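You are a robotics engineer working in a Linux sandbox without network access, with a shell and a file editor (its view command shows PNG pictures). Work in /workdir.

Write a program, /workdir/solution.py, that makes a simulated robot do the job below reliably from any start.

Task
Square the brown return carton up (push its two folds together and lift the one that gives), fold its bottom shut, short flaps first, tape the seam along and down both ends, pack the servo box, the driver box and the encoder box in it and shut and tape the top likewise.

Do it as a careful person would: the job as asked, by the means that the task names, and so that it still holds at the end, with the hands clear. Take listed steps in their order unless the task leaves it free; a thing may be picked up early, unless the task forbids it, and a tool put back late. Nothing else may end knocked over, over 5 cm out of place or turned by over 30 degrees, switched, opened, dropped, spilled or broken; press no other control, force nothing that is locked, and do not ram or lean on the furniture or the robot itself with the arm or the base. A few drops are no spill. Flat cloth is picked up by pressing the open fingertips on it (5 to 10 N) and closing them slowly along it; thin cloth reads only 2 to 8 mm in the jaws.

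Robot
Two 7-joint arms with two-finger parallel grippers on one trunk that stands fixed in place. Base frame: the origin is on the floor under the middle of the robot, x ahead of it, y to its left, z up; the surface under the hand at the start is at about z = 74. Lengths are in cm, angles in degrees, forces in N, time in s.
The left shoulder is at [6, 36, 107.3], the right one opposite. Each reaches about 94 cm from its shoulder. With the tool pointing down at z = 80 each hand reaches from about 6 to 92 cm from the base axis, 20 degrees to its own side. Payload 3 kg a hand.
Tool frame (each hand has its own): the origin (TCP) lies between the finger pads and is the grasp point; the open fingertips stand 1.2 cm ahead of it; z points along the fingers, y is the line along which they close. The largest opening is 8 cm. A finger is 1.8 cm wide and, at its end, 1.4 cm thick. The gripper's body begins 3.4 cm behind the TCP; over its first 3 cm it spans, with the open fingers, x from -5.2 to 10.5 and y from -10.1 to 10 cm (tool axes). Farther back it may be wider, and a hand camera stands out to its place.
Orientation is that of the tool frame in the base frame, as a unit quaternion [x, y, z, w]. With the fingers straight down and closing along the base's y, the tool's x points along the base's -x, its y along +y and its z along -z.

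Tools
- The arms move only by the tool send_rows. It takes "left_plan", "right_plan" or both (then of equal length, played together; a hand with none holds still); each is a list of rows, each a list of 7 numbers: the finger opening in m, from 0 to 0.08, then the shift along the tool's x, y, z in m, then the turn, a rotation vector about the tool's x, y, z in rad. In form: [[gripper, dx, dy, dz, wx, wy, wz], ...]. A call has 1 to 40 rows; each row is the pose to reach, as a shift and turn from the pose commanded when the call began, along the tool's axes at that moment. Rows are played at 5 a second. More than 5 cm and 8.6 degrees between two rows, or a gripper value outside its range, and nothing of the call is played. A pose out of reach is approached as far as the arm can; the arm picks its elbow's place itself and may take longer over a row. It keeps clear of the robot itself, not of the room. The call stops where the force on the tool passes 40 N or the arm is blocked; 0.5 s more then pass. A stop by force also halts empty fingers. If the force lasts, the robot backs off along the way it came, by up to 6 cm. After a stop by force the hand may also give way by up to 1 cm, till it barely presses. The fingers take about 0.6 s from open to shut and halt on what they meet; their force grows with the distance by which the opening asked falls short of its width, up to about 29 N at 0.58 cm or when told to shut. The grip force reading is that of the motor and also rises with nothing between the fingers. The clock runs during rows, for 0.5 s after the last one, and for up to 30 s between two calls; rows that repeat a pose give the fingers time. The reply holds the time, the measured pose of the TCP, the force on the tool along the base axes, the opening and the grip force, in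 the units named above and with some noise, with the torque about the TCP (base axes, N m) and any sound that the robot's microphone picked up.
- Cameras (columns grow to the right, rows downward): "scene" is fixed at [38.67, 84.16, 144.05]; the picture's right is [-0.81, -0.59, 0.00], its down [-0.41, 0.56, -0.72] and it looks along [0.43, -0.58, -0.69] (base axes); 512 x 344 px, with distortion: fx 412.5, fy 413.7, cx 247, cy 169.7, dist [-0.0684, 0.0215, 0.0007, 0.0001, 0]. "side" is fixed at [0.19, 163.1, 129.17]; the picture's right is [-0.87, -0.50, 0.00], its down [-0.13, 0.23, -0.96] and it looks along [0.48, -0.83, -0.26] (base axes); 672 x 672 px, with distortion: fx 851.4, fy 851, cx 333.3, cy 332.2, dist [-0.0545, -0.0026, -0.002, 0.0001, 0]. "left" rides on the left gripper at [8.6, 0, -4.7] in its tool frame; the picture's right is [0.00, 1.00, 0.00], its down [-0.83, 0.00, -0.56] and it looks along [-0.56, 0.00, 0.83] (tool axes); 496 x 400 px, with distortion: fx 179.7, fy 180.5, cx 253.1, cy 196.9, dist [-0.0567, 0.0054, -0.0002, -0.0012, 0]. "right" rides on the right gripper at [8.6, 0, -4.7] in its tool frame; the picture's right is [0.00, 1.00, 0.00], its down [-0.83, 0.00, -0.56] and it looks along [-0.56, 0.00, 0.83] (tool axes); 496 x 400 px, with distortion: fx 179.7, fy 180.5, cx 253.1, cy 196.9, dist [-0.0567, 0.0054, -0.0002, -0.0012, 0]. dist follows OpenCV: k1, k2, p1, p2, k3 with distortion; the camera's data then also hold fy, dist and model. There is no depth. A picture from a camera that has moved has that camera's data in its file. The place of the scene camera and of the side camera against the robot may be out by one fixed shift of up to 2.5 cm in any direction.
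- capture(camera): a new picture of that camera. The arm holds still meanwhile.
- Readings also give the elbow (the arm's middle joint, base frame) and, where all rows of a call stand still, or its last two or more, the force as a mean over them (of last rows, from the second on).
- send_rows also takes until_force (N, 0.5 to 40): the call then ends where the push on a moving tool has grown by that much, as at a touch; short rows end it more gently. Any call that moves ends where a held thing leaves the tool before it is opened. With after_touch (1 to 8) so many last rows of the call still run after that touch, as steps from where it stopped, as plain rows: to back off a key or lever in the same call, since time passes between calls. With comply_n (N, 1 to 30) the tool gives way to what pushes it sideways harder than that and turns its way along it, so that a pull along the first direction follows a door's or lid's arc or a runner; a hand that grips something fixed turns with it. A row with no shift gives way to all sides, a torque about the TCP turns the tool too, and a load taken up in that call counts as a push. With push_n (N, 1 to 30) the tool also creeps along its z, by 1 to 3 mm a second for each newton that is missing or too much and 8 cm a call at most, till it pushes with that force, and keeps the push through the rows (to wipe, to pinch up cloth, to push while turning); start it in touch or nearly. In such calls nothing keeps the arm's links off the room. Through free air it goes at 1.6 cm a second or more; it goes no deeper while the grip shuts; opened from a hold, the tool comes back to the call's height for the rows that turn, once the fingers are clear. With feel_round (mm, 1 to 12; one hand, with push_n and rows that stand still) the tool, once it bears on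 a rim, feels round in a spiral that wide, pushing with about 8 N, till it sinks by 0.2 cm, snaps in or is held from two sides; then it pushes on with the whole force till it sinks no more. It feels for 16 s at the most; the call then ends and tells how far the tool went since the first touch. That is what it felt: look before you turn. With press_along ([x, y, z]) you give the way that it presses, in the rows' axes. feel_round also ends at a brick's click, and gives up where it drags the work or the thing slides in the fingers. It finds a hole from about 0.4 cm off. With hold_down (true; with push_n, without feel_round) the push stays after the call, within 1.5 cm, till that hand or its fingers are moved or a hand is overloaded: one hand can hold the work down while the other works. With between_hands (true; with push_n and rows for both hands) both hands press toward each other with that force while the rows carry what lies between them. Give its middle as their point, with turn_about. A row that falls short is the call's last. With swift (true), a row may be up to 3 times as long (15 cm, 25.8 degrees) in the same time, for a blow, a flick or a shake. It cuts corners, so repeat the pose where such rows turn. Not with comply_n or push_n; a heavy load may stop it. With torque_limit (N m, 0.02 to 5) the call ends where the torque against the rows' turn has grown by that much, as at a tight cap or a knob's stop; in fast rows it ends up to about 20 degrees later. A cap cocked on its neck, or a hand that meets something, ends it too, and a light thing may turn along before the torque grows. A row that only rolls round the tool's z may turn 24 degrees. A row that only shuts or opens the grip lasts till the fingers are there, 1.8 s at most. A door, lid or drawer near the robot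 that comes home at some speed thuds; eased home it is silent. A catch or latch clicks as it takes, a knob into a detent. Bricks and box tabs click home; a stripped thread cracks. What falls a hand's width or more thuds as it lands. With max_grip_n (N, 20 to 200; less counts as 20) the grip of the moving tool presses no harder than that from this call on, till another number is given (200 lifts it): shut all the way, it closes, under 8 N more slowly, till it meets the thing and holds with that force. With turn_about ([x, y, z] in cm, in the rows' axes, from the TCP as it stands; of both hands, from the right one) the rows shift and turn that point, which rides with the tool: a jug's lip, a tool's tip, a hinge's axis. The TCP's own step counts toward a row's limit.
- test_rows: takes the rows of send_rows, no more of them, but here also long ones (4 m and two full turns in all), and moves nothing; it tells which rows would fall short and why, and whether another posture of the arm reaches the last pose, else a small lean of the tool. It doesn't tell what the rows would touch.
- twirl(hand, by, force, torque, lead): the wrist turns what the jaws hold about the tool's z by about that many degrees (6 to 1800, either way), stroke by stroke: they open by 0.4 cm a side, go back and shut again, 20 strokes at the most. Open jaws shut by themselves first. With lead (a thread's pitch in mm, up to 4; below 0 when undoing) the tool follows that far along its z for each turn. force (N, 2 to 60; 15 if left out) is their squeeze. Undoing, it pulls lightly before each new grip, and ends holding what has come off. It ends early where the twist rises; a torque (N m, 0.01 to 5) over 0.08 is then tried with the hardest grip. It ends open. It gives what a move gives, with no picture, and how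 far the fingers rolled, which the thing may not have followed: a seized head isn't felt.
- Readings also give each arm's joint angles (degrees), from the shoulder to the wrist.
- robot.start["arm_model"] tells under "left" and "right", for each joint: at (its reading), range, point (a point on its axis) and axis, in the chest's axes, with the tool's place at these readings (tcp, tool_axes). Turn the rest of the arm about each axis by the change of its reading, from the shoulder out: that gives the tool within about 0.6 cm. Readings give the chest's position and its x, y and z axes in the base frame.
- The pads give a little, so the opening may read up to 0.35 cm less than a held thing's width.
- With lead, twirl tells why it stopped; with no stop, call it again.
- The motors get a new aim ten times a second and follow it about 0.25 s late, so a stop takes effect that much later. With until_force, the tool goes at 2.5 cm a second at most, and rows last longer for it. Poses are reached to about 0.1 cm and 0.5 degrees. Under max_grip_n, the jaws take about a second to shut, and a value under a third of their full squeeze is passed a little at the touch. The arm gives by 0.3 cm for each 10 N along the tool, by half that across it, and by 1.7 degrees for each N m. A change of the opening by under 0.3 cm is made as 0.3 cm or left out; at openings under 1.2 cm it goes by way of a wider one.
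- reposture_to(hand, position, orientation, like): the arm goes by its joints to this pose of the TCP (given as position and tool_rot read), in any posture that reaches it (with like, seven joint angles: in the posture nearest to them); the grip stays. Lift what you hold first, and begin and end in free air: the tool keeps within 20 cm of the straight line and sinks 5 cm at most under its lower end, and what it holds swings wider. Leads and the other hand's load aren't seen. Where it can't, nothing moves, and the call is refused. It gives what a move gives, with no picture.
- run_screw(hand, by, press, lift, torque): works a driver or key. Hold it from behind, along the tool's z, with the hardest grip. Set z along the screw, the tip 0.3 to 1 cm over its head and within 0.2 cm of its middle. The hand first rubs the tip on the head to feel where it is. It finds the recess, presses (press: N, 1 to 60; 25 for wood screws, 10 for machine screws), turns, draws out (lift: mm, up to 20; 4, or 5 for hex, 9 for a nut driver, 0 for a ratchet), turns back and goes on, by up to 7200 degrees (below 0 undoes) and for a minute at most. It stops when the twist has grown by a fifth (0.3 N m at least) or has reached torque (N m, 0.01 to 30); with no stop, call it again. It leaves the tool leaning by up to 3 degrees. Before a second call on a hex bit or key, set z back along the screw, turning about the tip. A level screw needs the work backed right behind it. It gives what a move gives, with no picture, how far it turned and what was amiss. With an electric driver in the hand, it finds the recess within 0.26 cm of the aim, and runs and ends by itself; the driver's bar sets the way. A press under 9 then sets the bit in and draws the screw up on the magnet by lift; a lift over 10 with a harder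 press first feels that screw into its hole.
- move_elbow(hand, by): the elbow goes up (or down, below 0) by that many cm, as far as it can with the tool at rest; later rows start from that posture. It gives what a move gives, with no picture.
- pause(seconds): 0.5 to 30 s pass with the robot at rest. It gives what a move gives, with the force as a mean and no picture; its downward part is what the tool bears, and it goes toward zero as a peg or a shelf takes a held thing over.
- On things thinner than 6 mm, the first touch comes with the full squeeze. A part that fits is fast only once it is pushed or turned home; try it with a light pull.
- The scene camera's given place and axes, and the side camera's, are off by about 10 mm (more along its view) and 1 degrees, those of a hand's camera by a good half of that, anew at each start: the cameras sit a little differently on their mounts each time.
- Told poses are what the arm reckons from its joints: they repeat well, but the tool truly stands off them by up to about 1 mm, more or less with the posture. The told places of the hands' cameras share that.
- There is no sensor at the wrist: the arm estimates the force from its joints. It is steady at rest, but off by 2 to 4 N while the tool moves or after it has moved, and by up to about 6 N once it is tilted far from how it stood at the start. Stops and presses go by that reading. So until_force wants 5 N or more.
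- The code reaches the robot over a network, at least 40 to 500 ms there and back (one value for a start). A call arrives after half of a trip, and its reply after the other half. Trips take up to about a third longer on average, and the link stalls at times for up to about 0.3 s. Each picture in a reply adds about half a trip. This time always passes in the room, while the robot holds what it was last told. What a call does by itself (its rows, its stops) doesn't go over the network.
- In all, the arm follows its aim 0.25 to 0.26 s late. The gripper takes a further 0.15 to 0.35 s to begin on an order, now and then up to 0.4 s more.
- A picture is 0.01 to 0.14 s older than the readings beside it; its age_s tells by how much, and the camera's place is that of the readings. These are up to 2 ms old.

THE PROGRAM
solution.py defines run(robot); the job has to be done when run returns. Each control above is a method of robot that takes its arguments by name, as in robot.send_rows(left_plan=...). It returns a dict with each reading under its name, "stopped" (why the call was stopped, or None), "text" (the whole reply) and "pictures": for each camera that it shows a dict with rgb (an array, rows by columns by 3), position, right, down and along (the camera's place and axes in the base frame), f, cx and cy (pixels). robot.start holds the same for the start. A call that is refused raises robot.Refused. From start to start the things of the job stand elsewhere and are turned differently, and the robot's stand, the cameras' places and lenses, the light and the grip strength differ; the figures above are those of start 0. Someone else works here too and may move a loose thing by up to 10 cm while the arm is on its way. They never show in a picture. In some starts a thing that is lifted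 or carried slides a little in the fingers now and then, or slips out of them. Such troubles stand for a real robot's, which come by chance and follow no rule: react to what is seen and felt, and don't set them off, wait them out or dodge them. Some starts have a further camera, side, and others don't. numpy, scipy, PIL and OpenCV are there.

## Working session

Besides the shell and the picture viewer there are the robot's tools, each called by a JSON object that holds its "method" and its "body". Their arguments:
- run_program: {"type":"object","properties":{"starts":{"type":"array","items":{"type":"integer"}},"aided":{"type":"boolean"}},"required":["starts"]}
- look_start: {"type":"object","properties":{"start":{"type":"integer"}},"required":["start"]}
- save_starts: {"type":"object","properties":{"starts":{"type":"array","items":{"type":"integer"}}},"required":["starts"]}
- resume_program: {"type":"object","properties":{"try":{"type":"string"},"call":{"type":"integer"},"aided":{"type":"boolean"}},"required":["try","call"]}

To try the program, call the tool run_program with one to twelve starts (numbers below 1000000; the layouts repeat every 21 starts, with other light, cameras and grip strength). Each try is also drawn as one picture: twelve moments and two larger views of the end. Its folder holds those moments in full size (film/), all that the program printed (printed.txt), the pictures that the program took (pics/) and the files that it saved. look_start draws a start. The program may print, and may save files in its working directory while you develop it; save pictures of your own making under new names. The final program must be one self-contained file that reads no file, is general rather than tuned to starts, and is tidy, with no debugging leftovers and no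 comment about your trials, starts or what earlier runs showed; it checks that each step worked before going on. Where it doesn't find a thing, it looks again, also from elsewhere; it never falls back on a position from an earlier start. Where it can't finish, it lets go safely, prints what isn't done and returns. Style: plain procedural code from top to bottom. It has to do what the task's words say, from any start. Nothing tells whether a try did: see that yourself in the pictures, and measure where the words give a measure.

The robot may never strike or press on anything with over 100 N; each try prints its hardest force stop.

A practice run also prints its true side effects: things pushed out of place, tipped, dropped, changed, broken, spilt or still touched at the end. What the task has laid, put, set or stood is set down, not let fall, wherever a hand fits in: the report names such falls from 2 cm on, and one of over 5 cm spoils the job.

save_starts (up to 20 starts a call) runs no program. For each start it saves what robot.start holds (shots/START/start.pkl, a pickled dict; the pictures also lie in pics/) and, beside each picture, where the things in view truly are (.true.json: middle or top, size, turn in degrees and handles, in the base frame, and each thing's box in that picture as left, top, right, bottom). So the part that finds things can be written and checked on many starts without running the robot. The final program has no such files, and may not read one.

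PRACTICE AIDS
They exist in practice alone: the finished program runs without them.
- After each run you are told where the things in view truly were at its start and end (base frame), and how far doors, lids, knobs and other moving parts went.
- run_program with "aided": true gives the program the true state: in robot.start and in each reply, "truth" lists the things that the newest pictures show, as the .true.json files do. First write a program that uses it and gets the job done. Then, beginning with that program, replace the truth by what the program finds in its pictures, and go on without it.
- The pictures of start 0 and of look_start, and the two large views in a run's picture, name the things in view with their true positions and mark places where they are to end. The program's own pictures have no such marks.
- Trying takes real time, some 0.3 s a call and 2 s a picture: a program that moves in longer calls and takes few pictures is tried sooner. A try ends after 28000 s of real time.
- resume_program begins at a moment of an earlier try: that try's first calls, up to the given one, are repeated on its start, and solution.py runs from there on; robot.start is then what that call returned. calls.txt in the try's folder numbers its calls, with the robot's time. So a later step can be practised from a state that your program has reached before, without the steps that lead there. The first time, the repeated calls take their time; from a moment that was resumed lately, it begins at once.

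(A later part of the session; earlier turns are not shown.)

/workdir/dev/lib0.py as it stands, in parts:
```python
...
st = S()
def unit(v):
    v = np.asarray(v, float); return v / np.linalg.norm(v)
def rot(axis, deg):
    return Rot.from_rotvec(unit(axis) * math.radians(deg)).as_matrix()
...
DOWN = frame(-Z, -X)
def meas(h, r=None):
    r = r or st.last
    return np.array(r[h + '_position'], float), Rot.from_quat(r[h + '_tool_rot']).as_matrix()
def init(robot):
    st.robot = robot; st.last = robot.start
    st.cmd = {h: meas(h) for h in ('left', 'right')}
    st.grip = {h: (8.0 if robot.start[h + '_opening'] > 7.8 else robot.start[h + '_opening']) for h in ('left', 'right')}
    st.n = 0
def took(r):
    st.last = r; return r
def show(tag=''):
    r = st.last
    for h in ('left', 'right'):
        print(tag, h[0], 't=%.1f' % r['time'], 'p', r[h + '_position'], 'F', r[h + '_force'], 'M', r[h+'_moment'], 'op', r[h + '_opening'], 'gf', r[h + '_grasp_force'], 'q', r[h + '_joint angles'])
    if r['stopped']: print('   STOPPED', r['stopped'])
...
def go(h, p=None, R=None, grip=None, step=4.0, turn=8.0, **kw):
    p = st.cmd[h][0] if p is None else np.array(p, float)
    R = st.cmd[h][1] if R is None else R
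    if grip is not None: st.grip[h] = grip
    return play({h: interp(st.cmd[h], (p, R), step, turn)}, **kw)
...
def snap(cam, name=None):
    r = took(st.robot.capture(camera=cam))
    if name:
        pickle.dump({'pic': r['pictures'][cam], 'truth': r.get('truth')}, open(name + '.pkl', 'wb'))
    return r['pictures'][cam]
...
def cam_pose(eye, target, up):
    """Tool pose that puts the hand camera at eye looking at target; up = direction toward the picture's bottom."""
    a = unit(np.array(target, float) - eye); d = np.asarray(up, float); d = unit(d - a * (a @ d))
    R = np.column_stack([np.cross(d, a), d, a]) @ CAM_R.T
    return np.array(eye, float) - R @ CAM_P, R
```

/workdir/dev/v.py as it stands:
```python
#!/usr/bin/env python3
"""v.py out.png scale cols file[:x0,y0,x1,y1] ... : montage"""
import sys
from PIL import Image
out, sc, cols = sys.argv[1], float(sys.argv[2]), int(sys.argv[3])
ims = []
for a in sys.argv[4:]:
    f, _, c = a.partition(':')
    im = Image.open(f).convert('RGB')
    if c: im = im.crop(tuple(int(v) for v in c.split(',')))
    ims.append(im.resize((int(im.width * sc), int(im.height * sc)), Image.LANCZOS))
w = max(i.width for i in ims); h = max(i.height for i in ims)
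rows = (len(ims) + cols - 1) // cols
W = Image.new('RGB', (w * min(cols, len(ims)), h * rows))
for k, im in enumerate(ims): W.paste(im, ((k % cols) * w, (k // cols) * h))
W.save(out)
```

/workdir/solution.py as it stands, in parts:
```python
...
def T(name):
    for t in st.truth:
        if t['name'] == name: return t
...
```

{"method": "run_program", "body": {"starts": [19], "aided": true}}

```text
start 19: the program ran to its end; ended at 21 s after 16 calls; force stops 0; side effects: pk carton back top is still touched; picture: runs/005_start19/film.png
truly, at the start (base frame, cm): brown return carton middle [65.7, 34.4, 74.2], turned -72.0 degrees; servo box middle [61.9, 66.1, 76.1], turned -133.0 degrees; brown return carton inside top [62.0, 33.1, 81.3], turned -72.0 degrees; driver box middle [83.2, 45.7, 75.5], turned -131.0 degrees; encoder box middle [65.7, -16.8, 75.7], turned 45.0 degrees; red tape gun middle [71.7, 1.5, 76.9], turned -1.0 degrees; brown return carton right bottom flap middle [63.6, 15.8, 74.4], turned to -0.0 degrees (shut 90.0, open 0.0); brown return carton back bottom flap middle [62.3, 18.6, 75.1], turned to 0.0 degrees (shut 90.0, open 0.0); brown return carton right wall middle [71.0, 18.2, 74.4], turned to 2.0 degrees (shut 90.0, open 0.0); brown return carton back wall middle [70.1, 21.1, 75.1], turned to 178.0 degrees (shut 90.0, open 0.0); brown return carton left bottom flap middle [57.4, 34.8, 74.8], turned to 0.0 degrees (shut 90.0, open 0.0); brown return carton front bottom flap middle [58.0, 31.9, 74.2], turned to 0.0 degrees (shut 90.0, open 0.0); brown return carton left wall middle [64.8, 37.2, 74.8], turned to 2.0 degrees (shut 90.0, open 0.0); brown return carton back top flap middle [77.8, 23.6, 75.1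], turned to 0.0 degrees (shut 90.0, open 0.0)
truly, at the end (base frame, cm): brown return carton middle [66.7, 33.0, 74.5], turned -71.0 degrees; servo box middle [61.9, 66.1, 76.1], turned -133.0 degrees; brown return carton inside top [63.0, 31.5, 81.7], turned -71.0 degrees; driver box middle [83.2, 45.7, 75.5], turned -131.0 degrees; encoder box middle [65.7, -16.8, 75.7], turned 45.0 degrees; brown return carton back top flap middle [78.9, 22.4, 74.9], turned to 0.4 degrees (shut 90.0, open 0.0); brown return carton right wall middle [72.1, 16.9, 74.2], turned to 2.0 degrees (shut 90.0, open 0.0); red tape gun middle [71.7, 1.5, 76.9], turned -1.0 degrees; brown return carton back wall middle [71.2, 19.8, 74.9], turned to 178.0 degrees (shut 90.0, open 0.0); brown return carton right bottom flap middle [64.8, 14.4, 74.2], turned to -0.0 degrees (shut 90.0, open 0.0); brown return carton back bottom flap middle [63.5, 17.1, 74.9], turned to 0.0 degrees (shut 90.0, open 0.0); brown return carton front top flap middle [74.4, 35.6, 74.5], turned to 0.0 degrees (shut 90.0, open 0.0); carton leaflet middle [105.9, 27.5, 87.3], turned -100.0 degrees; brown return carton left top flap middle [73.0, 38.3, 75.3], turned to -0.0 degrees (shut 90.0, open 0.0); brown return carton left wall middle [65.7, 35.9, 75.3], turned to 2.0 degrees (shut 90.0, open 0.0); brown return carton front bottom flap middle [59.0, 30.4, 74.6], turned to 0.0 degrees (shut 90.0, open 0.0)
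truly, parts that move: brown return carton right bottom flap turns from 90 (shut) to 0 (open) degrees: -0 at the start, -0 to -0 on the way, -0 at the end; brown return carton back bottom flap turns from 90 (shut) to 0 (open) degrees: 0 at the start, 0 to 0 on the way, 0 at the end; brown return carton right wall turns from 90 (shut) to 0 (open) degrees: 2 at the start, 2 to 2 on the way, 2 at the end; brown return carton back wall turns from 90 (shut) to 0 (open) degrees: 178 at the start, 178 to 178 on the way, 178 at the end; brown return carton left bottom flap turns from 90 (shut) to 0 (open) degrees: 0 at the start, 0 to 0 on the way, 0 at the end; brown return carton front bottom flap turns from 90 (shut) to 0 (open) degrees: 0 at the start, 0 to 0 on the way, 0 at the end; brown return carton left wall turns from 90 (shut) to 0 (open) degrees: 2 at the start, 2 to 2 on the way, 2 at the end; brown return carton back top flap turns from 90 (shut) to 0 (open) degrees: 0 at the start, 0 to 0.4 on the way, 0.4 at the end
{'name': 'red tape gun', 'centre': [71.7, 1.5, 76.9], 'size': [30.7, 12.5, 5.8], 'yaw': -1.0, 'tilt': 0, 'foot_top_z': [74.0, 79.8], 'handles': [[62.3, -0.1, 76.9]]}
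0 l t=3.5 p [39.97, 55.01, 104.96] F [-0.6, 0.5, -0.6] M [0.13, -0.12, -0.11] op 8.0 gf 0.1 q [-28.0, -26.5, -1.1, 148.8, -0.6, 57.7, -28.7]
0 r t=3.5 p [68.25, 1.35, 91.9] F [1.6, 1.3, 1.2] M [-0.18, 0.18, 0.14] op 8.0 gf 0.0 q [26.4, 74.0, 5.6, 19.6, 6.0, 106.9, 29.4]
1 l t=5.1 p [39.98, 55.0, 104.96] F [-0.5, 0.5, -0.6] M [0.13, -0.11, -0.11] op 8.0 gf 0.0 q [-28.0, -26.5, -1.1, 148.8, -0.6, 57.7, -28.7]
1 r t=5.1 p [68.32, 1.25, 91.8] F [1.2, 1.0, 1.4] M [-0.14, 0.18, 0.12] op 8.0 gf 0.2 q [26.3, 73.9, 5.6, 20.0, 5.9, 106.7, 29.4]
2 l t=6.6 p [39.97, 55.0, 104.96] F [-0.2, 0.4, -0.2] M [0.12, -0.06, -0.1] op 8.0 gf 0.1 q [-28.0, -26.5, -1.1, 148.9, -0.6, 57.7, -28.7]
2 r t=6.6 p [68.38, 1.18, 91.72] F [1.5, 0.6, 1.6] M [-0.09, 0.12, 0.09] op 8.0 gf 0.1 q [25.9, 70.6, 5.5, 26.1, 6.2, 104.1, 29.4]
3 l t=9.3 p [40.01, 54.96, 104.97] F [-0.4, 0.5, 0.5] M [0.07, -0.04, -0.09] op 8.0 gf 0.0 q [-28.0, -26.5, -1.1, 148.8, -0.6, 57.7, -28.7]
3 r t=9.3 p [69.58, -0.35, 90.49] F [0.1, 2.0, 0.8] M [-0.24, -0.05, 0.14] op 8.0 gf 0.0 q [19.9, 72.1, 12.8, 27.1, 8.2, 102.3, 35.0]
4 l t=11.0 p [39.95, 55.03, 104.96] F [-1.1, -0.4, 0.0] M [0.13, -0.13, -0.06] op 8.0 gf 0.1 q [-28.1, -26.5, -1.2, 148.9, -0.6, 57.7, -28.7]
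4 r t=11.0 p [69.81, -0.81, 89.93] F [0.8, 1.5, 0.3] M [-0.13, 0.06, 0.03] op 8.0 gf 0.0 q [18.3, 72.9, 14.0, 27.2, 10.2, 102.2, 35.8]
0 l t=18.3 p [79.96, 13.83, 81.16] F [0.8, 1.9, 3.2] M [0.38, 0.02, -0.12] op 8.0 gf 0.1 q [-9.7, 79.2, 22.5, 53.5, 67.2, 78.0, 51.8]
0 r t=18.3 p [59.93, -19.93, 105.05] F [0.1, -0.3, 0.2] M [-0.12, -0.01, -0.01] op 8.0 gf 0.1 q [11.5, 3.8, 5.2, 117.0, -0.7, 59.3, 17.3]
1 l t=20.2 p [81.72, 11.67, 79.97] F [-6.5, -0.1, 30.0] M [2.2, 0.38, 0.55] op 8.0 gf 0.0 q [-4.0, 94.2, 24.8, 29.6, 67.4, 81.3, 58.7]
1 r t=20.2 p [59.89, -19.98, 105.08] F [0.5, -0.2, 1.1] M [-0.12, 0.04, -0.02] op 8.0 gf 0.0 q [11.5, 3.8, 5.2, 117.0, -0.7, 59.4, 17.3]
```

```bash
cd /workdir/runs/005_start19/pics; ls *.png | tr '\n' ' '; L=$(ls *_left.png | tail -2); R=$(ls *_right.png | sed -n '2p;6p'); /workdir/dev/v.py /workdir/view/a.png 1.5 2 $R $L
```

```text
000_left.png 000_right.png 000_scene.png 000_side.png 003_right.png 006_right.png 008_right.png 010_right.png 013_right.png 017_left.png 019_left.png 
```

View /workdir/view/a.png

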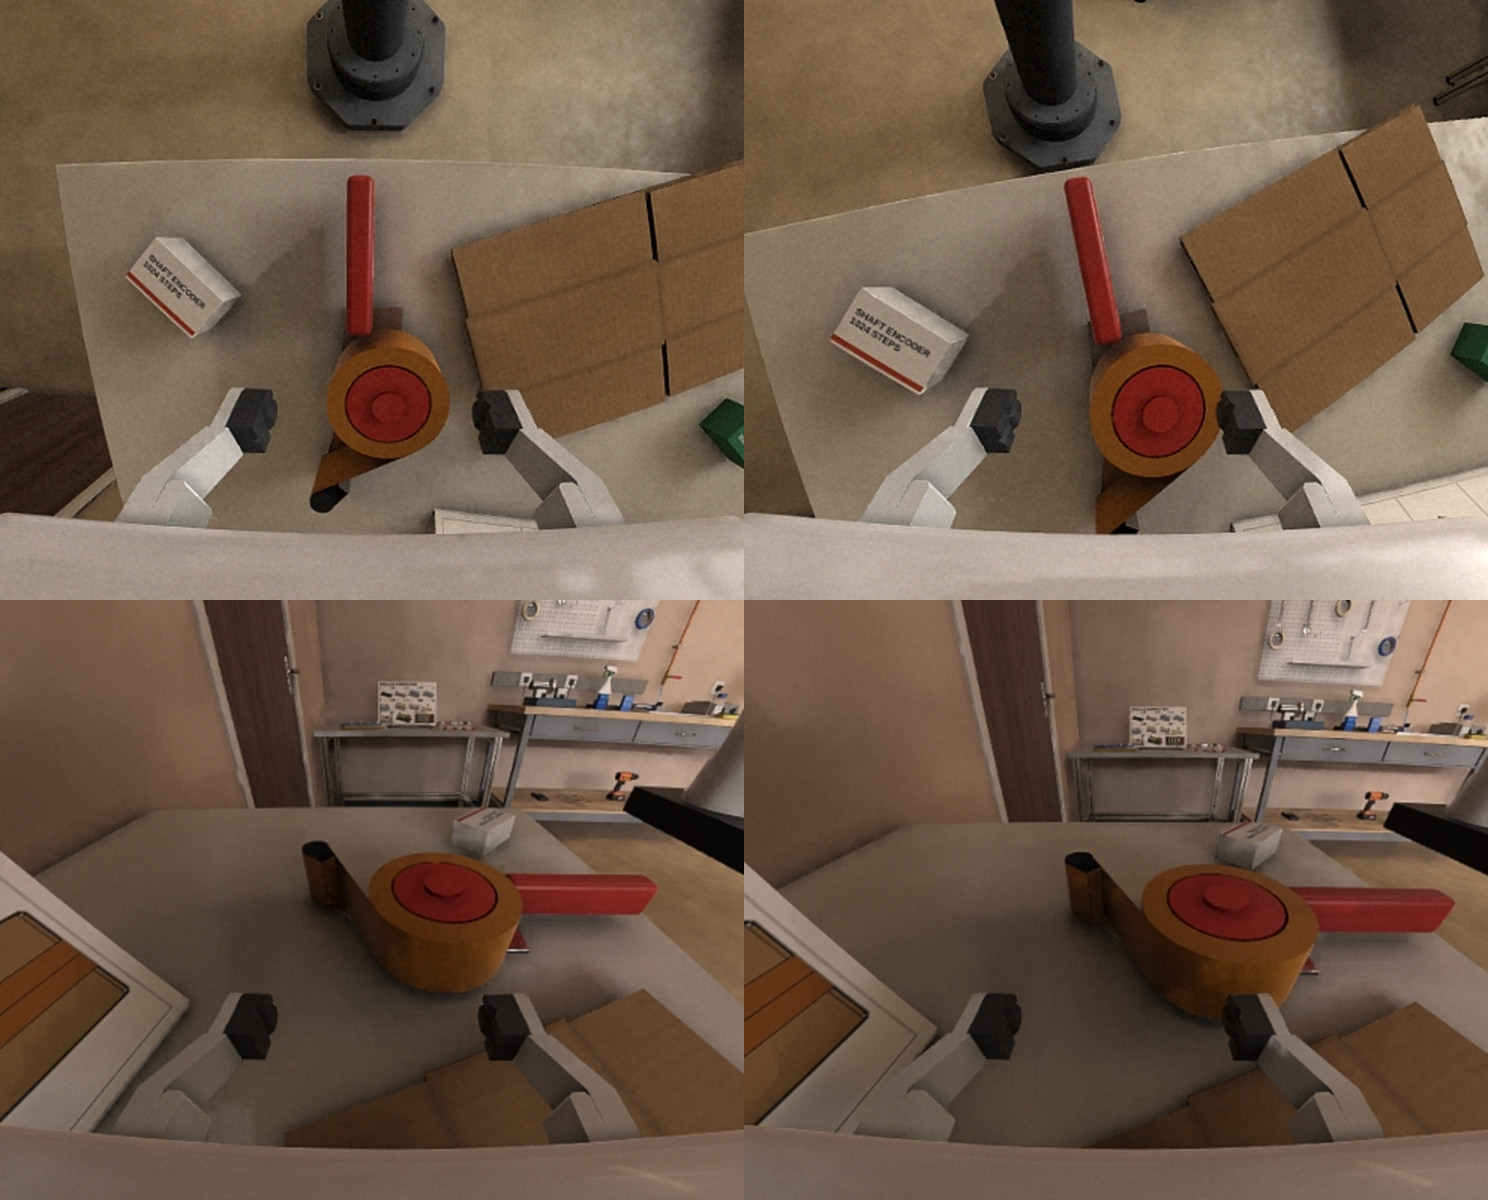

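```bash
cd /workdir/dev && cat > kin.py <<'EOF'
import numpy as np, pickle, math
from scipy.spatial.transform import Rotation as Rot
exec(open('/workdir/dev/lib0.py').read())
_s = pickle.load(open('/workdir/shots/0/start.pkl','rb'))
AM = _s['arm_model']; CH = np.array([0,0,107.3])
def rodr(a, t):
    K = np.array([[0,-a[2],a[1]],[a[2],0,-a[0]],[-a[1],a[0],0]])
    return np.eye(3) + math.sin(t)*K + (1-math.cos(t))*K@K
class Arm:
    def __init__(s, h):
        m = AM[h]; s.h=h
        s.at=np.array(m['at']); s.rng=np.array(m['range']); s.pt=np.array(m['point'])+CH
        s.ax=np.array([unit(a) for a in m['axis']]); s.tcp=np.array(m['tcp'])+CH
        U,_,V=np.linalg.svd(np.array(m['tool_axes']).T); s.R0=U@V
    def fk(s, q):
        R=np.eye(3); t=np.zeros(3); P=[];A=[]
        for i in range(7):
            P.append(R@s.pt[i]+t); A.append(R@s.ax[i])
            Ri=rodr(s.ax[i], math.radians(q[i]-s.at[i]))
            t=R@(s.pt[i]-Ri@s.pt[i])+t; R=R@Ri
        return R@s.tcp+t, R@s.R0, np.array(P), np.array(A)
    def ik(s, p, R, q, it=60, margin=2):
        q=np.array(q,float); lo=s.rng[:,0]+margin; hi=s.rng[:,1]-margin
        lo[3]=30
        for k in range(it):
            pp,RR,P,A=s.fk(q)
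            e=np.r_[(p-pp)/30, Rot.from_matrix(R@RR.T).as_rotvec()]
            J=np.vstack([np.cross(A,pp-P).T/30, A.T])
            u=(q-(lo+hi)/2)/((hi-lo)/2)
            g=-(u**5)*0.3; g[2]-=0.1*u[2]
            if k>it-8: g*=0
            Ji=J.T@np.linalg.inv(J@J.T+1e-3*np.eye(6))
            dq=Ji@e+(np.eye(7)-Ji@J)@g
            dq*=min(1,0.3/np.abs(dq).max()) if np.abs(dq).max()>0 else 1
            q=np.clip(q+np.degrees(dq),lo,hi)
        pp,RR,P,A=s.fk(q)
        return q, np.linalg.norm(p-pp), math.degrees(np.linalg.norm(Rot.from_matrix(R@RR.T).as_rotvec()))
    def reach(s,p,R,q0=None,tries=8):
        p=np.array(p,float); best=None; rs=np.random.RandomState(0)
        seeds=[q0 if q0 is not None else s.at]+[s.at+rs.uniform(-1,1,7)*[30,20,40,20,90,30,120] for _ in range(tries)]
        for q in seeds:
            r=s.ik(p,R,q)
            if best is None or r[1]+r[2]*.3<best[1]+best[2]*.3: best=r
            if best[1]<0.1 and best[2]<0.5: break
        return best
ARM={h:Arm(h) for h in ('left','right')}
def rep(h,p,R,q0=None,tag=''):
    q,e,a=ARM[h].reach(p,R,q0); P=ARM[h].fk(q)[2]
    print(tag,h[0],'OK ' if e<.1 and a<.5 else 'BAD','%.1f %.1f'%(e,a),'q',q.round(0),'elbow',P[3].round(0),'wrist',P[5].round(0)); return q
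if __name__=='__main__':
    print(ARM['left'].fk([-9.7, 79.2, 22.5, 53.5, 67.2, 78.0, 51.8])[0], [79.96, 13.83, 81.16])
    print(ARM['right'].fk([14.8, 6.1, 19.8, 122.3, -3.9, 52.2, -53.0])[0],[51.97, -5.0, 99.96])
    for h in ARM:
        print(h); print(ARM[h].fk(np.zeros(7)))
EOF
python3 kin.py
```

```text
[79.94 13.77 81.19] [79.96, 13.83, 81.16]
[ 51.95  -5.01 100.01] [51.97, -5.0, 99.96]
left
(array([ -2.81,  36.  , 197.99]), array([[ 1., -0., -0.],
       [ 0.,  1., -0.],
       [ 0.,  0.,  1.]]), array([[  6.  ,  36.  , 107.3 ],
       [  6.  ,  36.  , 107.3 ],
       [  6.  ,  36.  , 138.9 ],
       [ 14.25,  36.  , 138.9 ],
       [  5.99,  36.  , 177.29],
       [  5.99,  36.  , 177.29],
       [ -2.81,  35.99, 187.99]]), array([[ 0.,  0., -1.],
       [-0.,  1.,  0.],
       [-0.,  0., -1.],
       [-0.,  1.,  0.],
       [ 0.,  0., -1.],
       [ 0.,  1.,  0.],
       [ 0.,  0., -1.]]))
right
(array([ -2.79, -36.  , 198.  ]), array([[ 1.,  0.,  0.],
       [-0.,  1., -0.],
       [-0.,  0.,  1.]]), array([[  6.  , -36.  , 107.3 ],
       [  6.  , -36.  , 107.3 ],
       [  6.  , -36.  , 138.9 ],
       [ 14.25, -36.  , 138.9 ],
       [  6.01, -36.  , 177.3 ],
       [  6.01, -36.  , 177.3 ],
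       [ -2.79, -36.  , 188.  ]]), array([[ 0.,  0.,  1.],
       [-0.,  1.,  0.],
       [ 0., -0.,  1.],
       [ 0.,  1.,  0.],
       [-0.,  0.,  1.],
       [-0.,  1., -0.],
       [ 0., -0.,  1.]]))
```

```bash
cd /workdir/dev && cat > t.py <<'EOF'
exec(open('kin.py').read().split("if __name__")[0])
H=np.array([48,12,100.])
for eye,up in [(H+[0,9,9],[0,-1,0]),(H+[0,12,0],[0,0,-1]),(H+[-12,3,0],[0,0,-1]),(H+[0,9,-9],[0,0,-1]),(H+[9,9,0],[0,0,-1])]:
    p,R=cam_pose(eye,H,up); print(p); rep('left',p,R)
EOF
python3 t.py
cat > e4.py <<'EOF'
def T(name):
    for t in st.last['truth']:
        if t['name'] == name: return t
def run(robot):
    init(robot)
    g = T('red tape gun'); h = np.array(g['handles'][0]); yaw = g['yaw']
    R = rot(Z, yaw) @ DOWN
    go('left', [40, 45, 110])
    go('right', h + [0, 0, 12], R, grip=6)
    go('right', h + [0, 0, 0], R, step=2)
    go('right', grip=0); go('right')
    go('right', h + [0, 0, 30], R, step=2)
    go('right', [48, -12, 116], rot(Z, 90) @ DOWN); show()
    snap('side'); g = T('red tape gun'); print(g)
    p, R = meas('right')
    c = np.array(g['centre']); d = R.T @ (c - p); print('centre in tool', d)
    a = math.degrees(math.atan2(d[2], -d[0])); print('swivel', a)
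    Rg = R @ rot(Y, a) @ np.column_stack([-X, Y, -Z])
    rel = (d, R.T @ Rg)
    head_g = np.array([13.5, -4.0, 0])
    H = c + Rg @ head_g; print('head', H, Rg)
    H0 = np.array([48, 10, 102.])
    k = 0
    def place(Rt):
        go('right', H0 - Rt @ (rel[0] + rel[1] @ head_g), Rt)
    place(R)
    def view(eye, up):
        nonlocal k
        pp, RR = cam_pose(H0 + eye, H0, up)
        go('left', pp, RR); 
        pic = snap('left'); p, R = meas('right')
        pickle.dump({'pic': pic, 'c': p + R @ rel[0], 'R': R @ rel[1], 'truth': T('red tape gun')}, open('v%d.pkl' % k, 'wb')); k += 1
        print(k, np.linalg.norm(meas('left')[0] - pp), st.last['left_force'], st.last['right_force'])
    go('left', [48, 35, 110])
    view([0, 9.5, 9.5], [0, 0, -1])
    view([0, 13, 1], [0, 0, -1])
    view([-9, 9, 1], [0, 0, -1])
    view([-13, 2, 1], [0, 0, -1])
    view([-9, 9, 1], [0, 0, -1])
    view([0, 13, 1], [0, 0, -1])
    view([0, 10, -8], [0, 0, -1])
    view([0, 13, 1], [0, 0, -1])
    view([9, 9, 1], [0, 0, -1])
EOF
cat lib0.py e4.py > ../solution.py
```

```text
[ 48.    11.67 105.99]
 l OK  0.0 0.0 q [ 27. -12.   1. 136.  12.  52. -70.] elbow [  7.  35. 140.] wrist [ 40.  19. 126.]
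[48.   15.27 95.54]
 l OK  0.0 0.0 q [-11.  38.   9. 133.  91. 119.  11.] elbow [ 32.  40. 127.] wrist [46. 37. 91.]
[44.46 12.88 95.54]
 l OK  0.0 0.0 q [-47.  71.  47. 156. 121. 114. -64.] elbow [ 32.  55. 112.] wrist [28. 25. 87.]
[48.   11.67 94.01]
 l OK  0.0 0.0 q [-14.  72.  27. 110.  87. 143.   3.] elbow [ 38.  40. 110.] wrist [48. 24. 75.]
[50.83 14.83 95.54]
 l OK  0.0 0.0 q [ -7.  54.  11.  98.  66. 133.  37.] elbow [ 36.  38. 119.] wrist [62. 33. 90.]
```

{"method": "run_program", "body": {"starts": [19], "aided": true}}

```text
start 19: the program crashed; ended at 16 s after 8 calls; force stops 0; side effects: pk gun is still touched; picture: runs/006_start19/film.png
truly, at the start (base frame, cm): brown return carton middle [65.7, 34.4, 74.2], turned -72.0 degrees; servo box middle [61.9, 66.1, 76.1], turned -133.0 degrees; brown return carton inside top [62.0, 33.1, 81.3], turned -72.0 degrees; driver box middle [83.2, 45.7, 75.5], turned -131.0 degrees; encoder box middle [65.7, -16.8, 75.7], turned 45.0 degrees; red tape gun middle [71.7, 1.5, 76.9], turned -1.0 degrees; brown return carton right bottom flap middle [63.6, 15.8, 74.4], turned to -0.0 degrees (shut 90.0, open 0.0); brown return carton back bottom flap middle [62.3, 18.6, 75.1], turned to 0.0 degrees (shut 90.0, open 0.0); brown return carton right wall middle [71.0, 18.2, 74.4], turned to 2.0 degrees (shut 90.0, open 0.0); brown return carton back wall middle [70.1, 21.1, 75.1], turned to 178.0 degrees (shut 90.0, open 0.0); brown return carton left bottom flap middle [57.4, 34.8, 74.8], turned to 0.0 degrees (shut 90.0, open 0.0); brown return carton front bottom flap middle [58.0, 31.9, 74.2], turned to 0.0 degrees (shut 90.0, open 0.0); brown return carton left wall middle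 [64.8, 37.2, 74.8], turned to 2.0 degrees (shut 90.0, open 0.0); brown return carton back top flap middle [77.8, 23.6, 75.1], turned to 0.0 degrees (shut 90.0, open 0.0)
truly, at the end (base frame, cm): brown return carton middle [65.7, 34.4, 74.2], turned -72.0 degrees; servo box middle [61.9, 66.1, 76.1], turned -133.0 degrees; brown return carton inside top [62.0, 33.1, 81.3], turned -72.0 degrees; driver box middle [83.2, 45.7, 75.5], turned -131.0 degrees; encoder box middle [65.7, -16.8, 75.7], turned 45.0 degrees; red tape gun middle [46.3, -4.2, 110.5], turned 90.0 degrees; brown return carton left bottom flap middle [57.4, 34.8, 74.8], turned to 0.0 degrees (shut 90.0, open 0.0); brown return carton front bottom flap middle [58.0, 31.9, 74.2], turned to 0.0 degrees (shut 90.0, open 0.0); brown return carton left wall middle [64.8, 37.2, 74.8], turned to 2.0 degrees (shut 90.0, open 0.0)
truly, parts that move: brown return carton right bottom flap turns from 90 (shut) to 0 (open) degrees: -0 at the start, -0 to -0 on the way, -0 at the end; brown return carton back bottom flap turns from 90 (shut) to 0 (open) degrees: 0 at the start, 0 to 0 on the way, 0 at the end; brown return carton right wall turns from 90 (shut) to 0 (open) degrees: 2 at the start, 2 to 2 on the way, 2 at the end; brown return carton back wall turns from 90 (shut) to 0 (open) degrees: 178 at the start, 178 to 178 on the way, 178 at the end; brown return carton left bottom flap turns from 90 (shut) to 0 (open) degrees: 0 at the start, 0 to 0 on the way, 0 at the end; brown return carton front bottom flap turns from 90 (shut) to 0 (open) degrees: 0 at the start, 0 to 0 on the way, 0 at the end; brown return carton left wall turns from 90 (shut) to 0 (open) degrees: 2 at the start, 2 to 2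 on the way, 2 at the end; brown return carton back top flap turns from 90 (shut) to 0 (open) degrees: 0 at the start, 0 to 0 on the way, 0 at the end
 l t=15.1 p [39.97, 44.98, 109.99] F [-0.4, 0.8, -1.1] M [0.12, -0.04, -0.01] op 8.0 gf 0.0 q [-22.4, -37.0, 6.7, 148.9, 4.4, 68.1, -18.7]
 r t=15.1 p [47.98, -12.05, 116.0] F [0.4, 0.6, -4.6] M [-0.59, 0.01, 0.0] op 2.2 gf 38.6 q [25.1, -14.2, 4.3, 121.1, 0.9, 72.8, -61.1]
{'name': 'red tape gun', 'centre': [46.3, -4.2, 110.5], 'size': [30.7, 12.5, 5.8], 'yaw': 90.0, 'tilt': 34, 'foot_top_z': [99.5, 121.6], 'handles': [[48.0, -11.9, 115.8]]}
Traceback (most recent call last):
  File "solution.py", line 93, in run
    p, R = meas('right')
           ~~~~^^^^^^^^^
  File "solution.py", line 20, in meas
    return np.array(r[h + '_position'], float), Rot.from_quat(r[h + '_tool_rot']).as_matrix()
                    ~^^^^^^^^^^^^^^^^^
KeyError: 'right_position'
```

```bash
cd /workdir/dev && sed -i 's/    st.last = r; return r/    st.last = {**st.last, **r}; return r/' lib0.py && sed -i 's/    view(\[0, 10, -8\], \[0, 0, -1\])/    view([0, 12, -5], [0, 0, -1])/; s/H0 = np.array(\[48, 10, 102.\])/H0 = np.array([46, 10, 106.])/' e4.py && cat lib0.py e4.py > ../solution.py
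```

```text
(no output)
```

{"method": "run_program", "body": {"starts": [19], "aided": true}}

```text
start 19: the program ran to its end; ended at 43 s after 28 calls; force stops 0; side effects: pk gun is still touched; picture: runs/007_start19/film.png
truly, at the start (base frame, cm): brown return carton middle [65.7, 34.4, 74.2], turned -72.0 degrees; servo box middle [61.9, 66.1, 76.1], turned -133.0 degrees; brown return carton inside top [62.0, 33.1, 81.3], turned -72.0 degrees; driver box middle [83.2, 45.7, 75.5], turned -131.0 degrees; encoder box middle [65.7, -16.8, 75.7], turned 45.0 degrees; red tape gun middle [71.7, 1.5, 76.9], turned -1.0 degrees; brown return carton right bottom flap middle [63.6, 15.8, 74.4], turned to -0.0 degrees (shut 90.0, open 0.0); brown return carton back bottom flap middle [62.3, 18.6, 75.1], turned to 0.0 degrees (shut 90.0, open 0.0); brown return carton right wall middle [71.0, 18.2, 74.4], turned to 2.0 degrees (shut 90.0, open 0.0); brown return carton back wall middle [70.1, 21.1, 75.1], turned to 178.0 degrees (shut 90.0, open 0.0); brown return carton left bottom flap middle [57.4, 34.8, 74.8], turned to 0.0 degrees (shut 90.0, open 0.0); brown return carton front bottom flap middle [58.0, 31.9, 74.2], turned to 0.0 degrees (shut 90.0, open 0.0); brown return carton left wall middle [64.8, 37.2, 74.8], turned to 2.0 degrees (shut 90.0, open 0.0); brown return carton back top flap middle [77.8, 23.6, 75.1], turned to 0.0 degrees (shut 90.0, open 0.0)
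truly, at the end (base frame, cm): brown return carton middle [65.7, 34.4, 74.2], turned -72.0 degrees; servo box middle [61.9, 66.1, 76.1], turned -133.0 degrees; brown return carton inside top [62.0, 33.1, 81.3], turned -72.0 degrees; driver box middle [83.2, 45.7, 75.5], turned -131.0 degrees; encoder box middle [65.7, -16.8, 75.7], turned 45.0 degrees; red tape gun middle [41.9, -0.4, 114.4], turned 89.0 degrees; brown return carton back bottom flap middle [62.3, 18.6, 75.1], turned to 0.0 degrees (shut 90.0, open 0.0); brown return carton right bottom flap middle [63.6, 15.8, 74.4], turned to -0.0 degrees (shut 90.0, open 0.0); brown return carton front bottom flap middle [58.0, 31.9, 74.2], turned to 0.0 degrees (shut 90.0, open 0.0); brown return carton back wall middle [70.1, 21.1, 75.1], turned to 178.0 degrees (shut 90.0, open 0.0); brown return carton right wall middle [71.0, 18.2, 74.4], turned to 2.0 degrees (shut 90.0, open 0.0); brown return carton left bottom flap middle [57.4, 34.8, 74.8], turned to 0.0 degrees (shut 90.0, open 0.0); brown return carton left wall middle [64.8, 37.2, 74.8], turned to 2.0 degrees (shut 90.0, open 0.0); brown return carton back top flap middle [77.8, 23.6, 75.1], turned to 0.0 degrees (shut 90.0, open 0.0); brown return carton right top flap middle [78.4, 20.6, 74.4], turned to -0.0 degrees (shut 90.0, open 0.0); brown return carton front top flap middle [73.4, 36.9, 74.2], turned to 0.0 degrees (shut 90.0, open 0.0)
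truly, parts that move: brown return carton right bottom flap turns from 90 (shut) to 0 (open) degrees: -0 at the start, -0 to -0 on the way, -0 at the end; brown return carton back bottom flap turns from 90 (shut) to 0 (open) degrees: 0 at the start, 0 to 0 on the way, 0 at the end; brown return carton right wall turns from 90 (shut) to 0 (open) degrees: 2 at the start, 2 to 2 on the way, 2 at the end; brown return carton back wall turns from 90 (shut) to 0 (open) degrees: 178 at the start, 178 to 178 on the way, 178 at the end; brown return carton left bottom flap turns from 90 (shut) to 0 (open) degrees: 0 at the start, 0 to 0 on the way, 0 at the end; brown return carton front bottom flap turns from 90 (shut) to 0 (open) degrees: 0 at the start, 0 to 0 on the way, 0 at the end; brown return carton left wall turns from 90 (shut) to 0 (open) degrees: 2 at the start, 2 to 2 on the way, 2 at the end; brown return carton back top flap turns from 90 (shut) to 0 (open) degrees: 0 at the start, 0 to 0 on the way, 0 at the end
 l t=15.0 p [39.99, 44.98, 109.98] F [-0.8, 0.8, -1.5] M [0.13, -0.04, -0.03] op 8.0 gf 0.0 q [-22.4, -37.0, 6.7, 148.9, 4.4, 68.1, -18.7]
 r t=15.0 p [47.98, -12.03, 115.95] F [-0.1, 1.2, -4.2] M [-0.56, -0.02, 0.02] op 2.2 gf 38.6 q [25.0, -14.1, 4.4, 121.1, 0.6, 72.7, -60.8]
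{'name': 'red tape gun', 'centre': [46.3, -4.7, 109.8], 'size': [30.7, 12.5, 5.8], 'yaw': 90.0, 'tilt': 39, 'foot_top_z': [97.8, 121.8], 'handles': [[48.0, -11.9, 115.8]]}
centre in tool [-7.36  1.75  6.09]
swivel 39.62466516338982
head [ 50.4    5.64 101.17] [[ 0.01 -1.   -0.  ]
 [ 0.77  0.    0.64]
 [-0.64 -0.01  0.77]]
1 0.10475512074830215 [0.3, 1.2, 2.1] [1.3, 0.6, -2.5]
2 0.03407420816511324 [2.2, 0.3, 6.0] [1.3, 1.2, -2.7]
3 0.040791523580363524 [3.2, 0.2, 3.6] [1.6, 1.3, -3.2]
4 0.06347079294918617 [4.3, -1.7, 2.9] [1.6, 0.3, -3.6]
5 0.021585168666961373 [3.0, -1.6, 4.0] [1.3, -0.3, -4.2]
6 0.08599618005592617 [1.6, -1.4, 3.3] [1.4, 0.5, -4.0]
7 0.0313478624460733 [3.7, 0.0, 6.0] [1.2, -0.2, -3.9]
8 0.03853026250528925 [1.1, -0.8, 3.8] [1.8, 0.8, -3.6]
9 0.08778123705531517 [0.1, 0.7, 4.0] [2.0, 0.8, -4.9]
```

```bash
cd /workdir/runs/007_start19/pics; A=""; for f in $(ls *_left.png | tail -9); do A="$A $f:130,70,380,320"; done; /workdir/dev/v.py /workdir/view/a.png 2 3 $A
```

```text
(no output)
```

View /workdir/view/a.png

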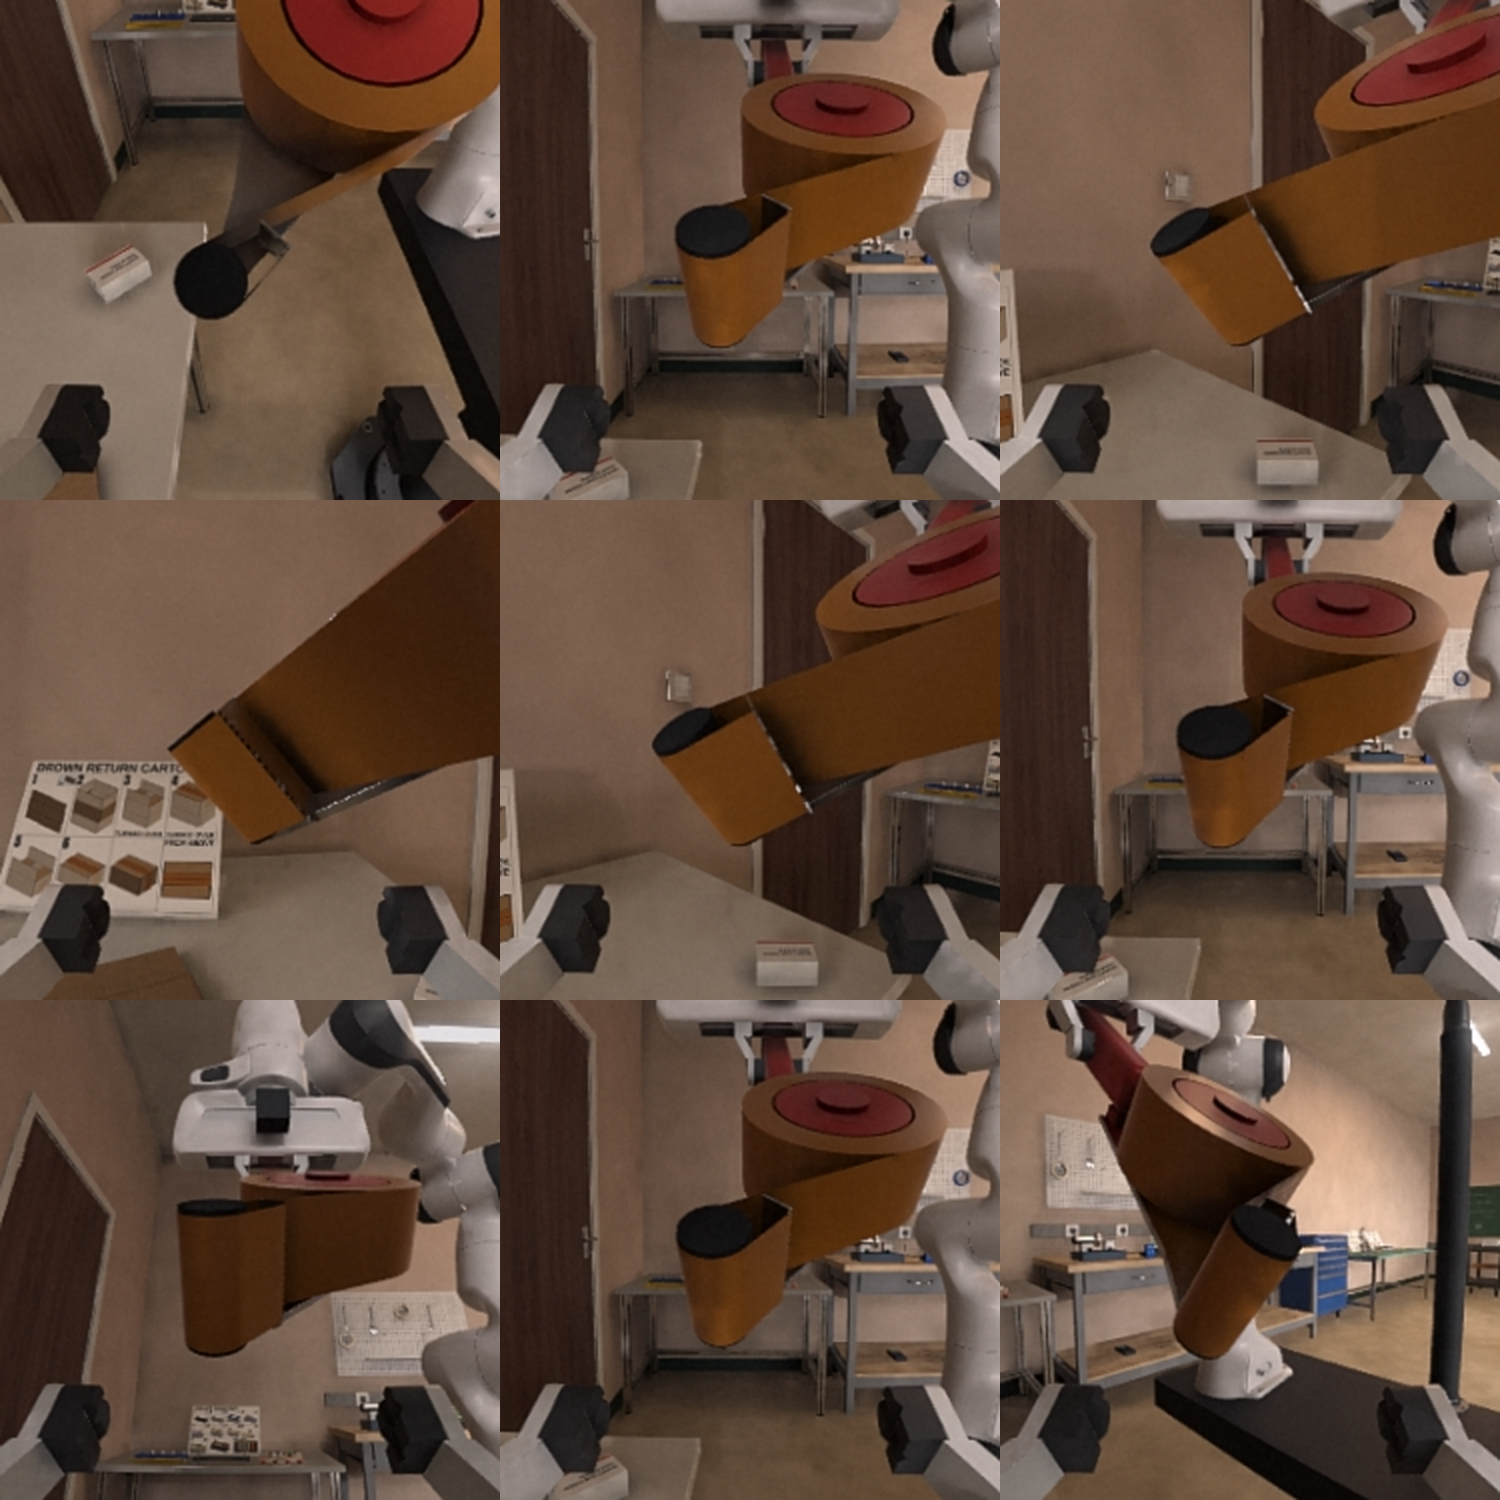

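```bash
cd /workdir/dev && cat > cam.py <<'EOF'
import numpy as np, cv2, pickle, json
def camR(pic): return np.column_stack([pic['right'], pic['down'], pic['along']])
def project(pic, P):
    q = (np.asarray(P, float) - np.array(pic['position'])) @ camR(pic)
    x, y = q[..., 0] / q[..., 2], q[..., 1] / q[..., 2]
    k1, k2, p1, p2, k3 = pic['dist']; r2 = x * x + y * y
    g = 1 + r2 * (k1 + r2 * (k2 + r2 * k3))
    return np.stack([pic['f'] * (x * g + 2 * p1 * x * y + p2 * (r2 + 2 * x * x)) + pic['cx'], pic['fy'] * (y * g + p1 * (r2 + 2 * y * y) + 2 * p2 * x * y) + pic['cy']], -1)
def rays(pic, uv):
    K = np.array([[pic['f'], 0, pic['cx']], [0, pic['fy'], pic['cy']], [0, 0, 1]])
    n = cv2.undistortPointsIter(np.array(uv, float).reshape(-1, 1, 2), K, np.array(pic['dist'], float), None, None, (3, 50, 1e-9)).reshape(-1, 2)
    return np.c_[n, np.ones(len(n))] @ camR(pic).T
def ortho(pic, o, a, b, ar, br, res=0.05, grid=1):
    A, B = np.meshgrid(np.arange(ar[0], ar[1], res), np.arange(br[1], br[0], -res))
    uv = project(pic, o + A[..., None] * a + B[..., None] * b).astype(np.float32)
    im = cv2.remap(pic['rgb'], uv[..., 0], uv[..., 1], cv2.INTER_CUBIC)
    im = np.clip(255 * (im / 255.) ** 0.7, 0, 255).astype(np.uint8).copy()
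    if grid:
        ov = im.copy()
        for x in np.arange(np.ceil(ar[0] / grid) * grid, ar[1], grid):
            c = int((x - ar[0]) / res); cv2.line(ov, (c, 0), (c, im.shape[0]), (0, 255, 255), 1); cv2.putText(im, '%g' % x, (c + 1, 10), 0, .35, (255, 255, 0)); cv2.putText(ov, '%g' % x, (c + 1, 10), 0, .35, (255, 255, 0))
        for y in np.arange(np.ceil(br[0] / grid) * grid, br[1], grid):
            c = int((br[1] - y) / res); cv2.line(ov, (0, c), (im.shape[1], c), (0, 255, 255), 1); cv2.putText(im, '%g' % y, (0, c - 1), 0, .35, (255, 255, 0)); cv2.putText(ov, '%g' % y, (0, c - 1), 0, .35, (255, 255, 0))
        im = cv2.addWeighted(im, .8, ov, .2, 0)
    return im
def loadpic(f):
    d = json.load(open(f.replace('.png', '.json'))); d['rgb'] = cv2.imread(f)[..., ::-1].copy(); return d
def save(f, im): cv2.imwrite(f, im[..., ::-1])
EOF
cat > t.py <<'EOF'
from cam import *
d=pickle.load(open('/workdir/runs/007_start19/v0.pkl','rb')); print(d['truth'], d['c'])
R=d['R']; 
im=ortho(d['pic'], d['c']+2.6*R[:,2], R[:,0], R[:,1], (-4,18), (-9,8), res=0.025)
d=pickle.load(open('/workdir/runs/005_start19/g0.pkl','rb'))
a=np.radians(-1); u=np.array([np.cos(a),np.sin(a),0]); v=np.array([-u[1],u[0],0])
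im2=ortho(d['pic'], np.array([71.7,1.5,79.4]), u,v,(-18,17.2),(-9,8),res=0.04)
save('/workdir/view/a.png',np.vstack([im,im2[:,:im.shape[1]]]))
EOF
python3 t.py
```

```text
{'name': 'red tape gun', 'centre': [41.9, -0.4, 114.5], 'size': [30.7, 12.5, 5.8], 'yaw': 90.0, 'tilt': 40, 'foot_top_z': [102.3, 126.6], 'handles': [[43.6, -7.6, 120.5]]} [ 41.89401732  -0.40863336 114.62686961]
```

View /workdir/view/a.png

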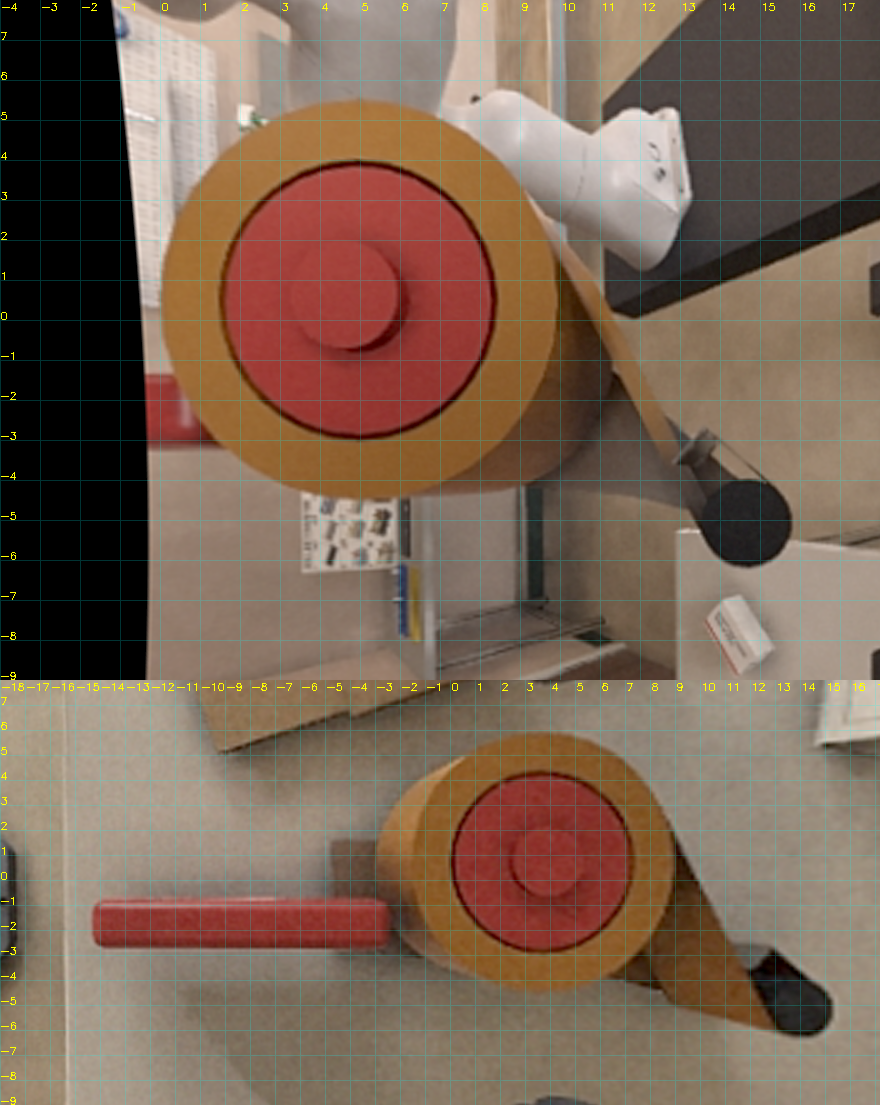

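```bash
cd /workdir/dev
cat > e5.py <<'EOF'
def run(robot):
    init(robot)
    H = np.array([45, -8, 112.])
    go('right', H - [0, 0, 6], DOWN)
    p, R = cam_pose(H + [0, 33, 0], H, [0, 0, -1])
    go('left', p, R)
    for k, (yaw, g) in enumerate([(0, 8), (-90, 8), (-90, 0)]):
        go('right', R=rot(Z, yaw) @ DOWN, grip=g); go('right')
        pic = snap('left'); pickle.dump({'pic': pic, 'pose': meas('right')}, open('v%d.pkl' % k, 'wb'))
    p, R = cam_pose(H + [0, 14, -6], H - [0, 0, 6], [0, 0, -1])
    go('left', p, R)
    for k, (yaw, g) in enumerate([(-90, 0), (0, 0)]):
        go('right', R=rot(Z, yaw) @ DOWN, grip=g) if k == 0 else (go('left', p + [0, 8, 0]), go('right', R=DOWN))
        pic = snap('left'); pickle.dump({'pic': pic, 'pose': meas('right')}, open('v%d.pkl' % (k + 3), 'wb'))
EOF
cat lib0.py e5.py > ../solution.py
```

```text
(no output)
```

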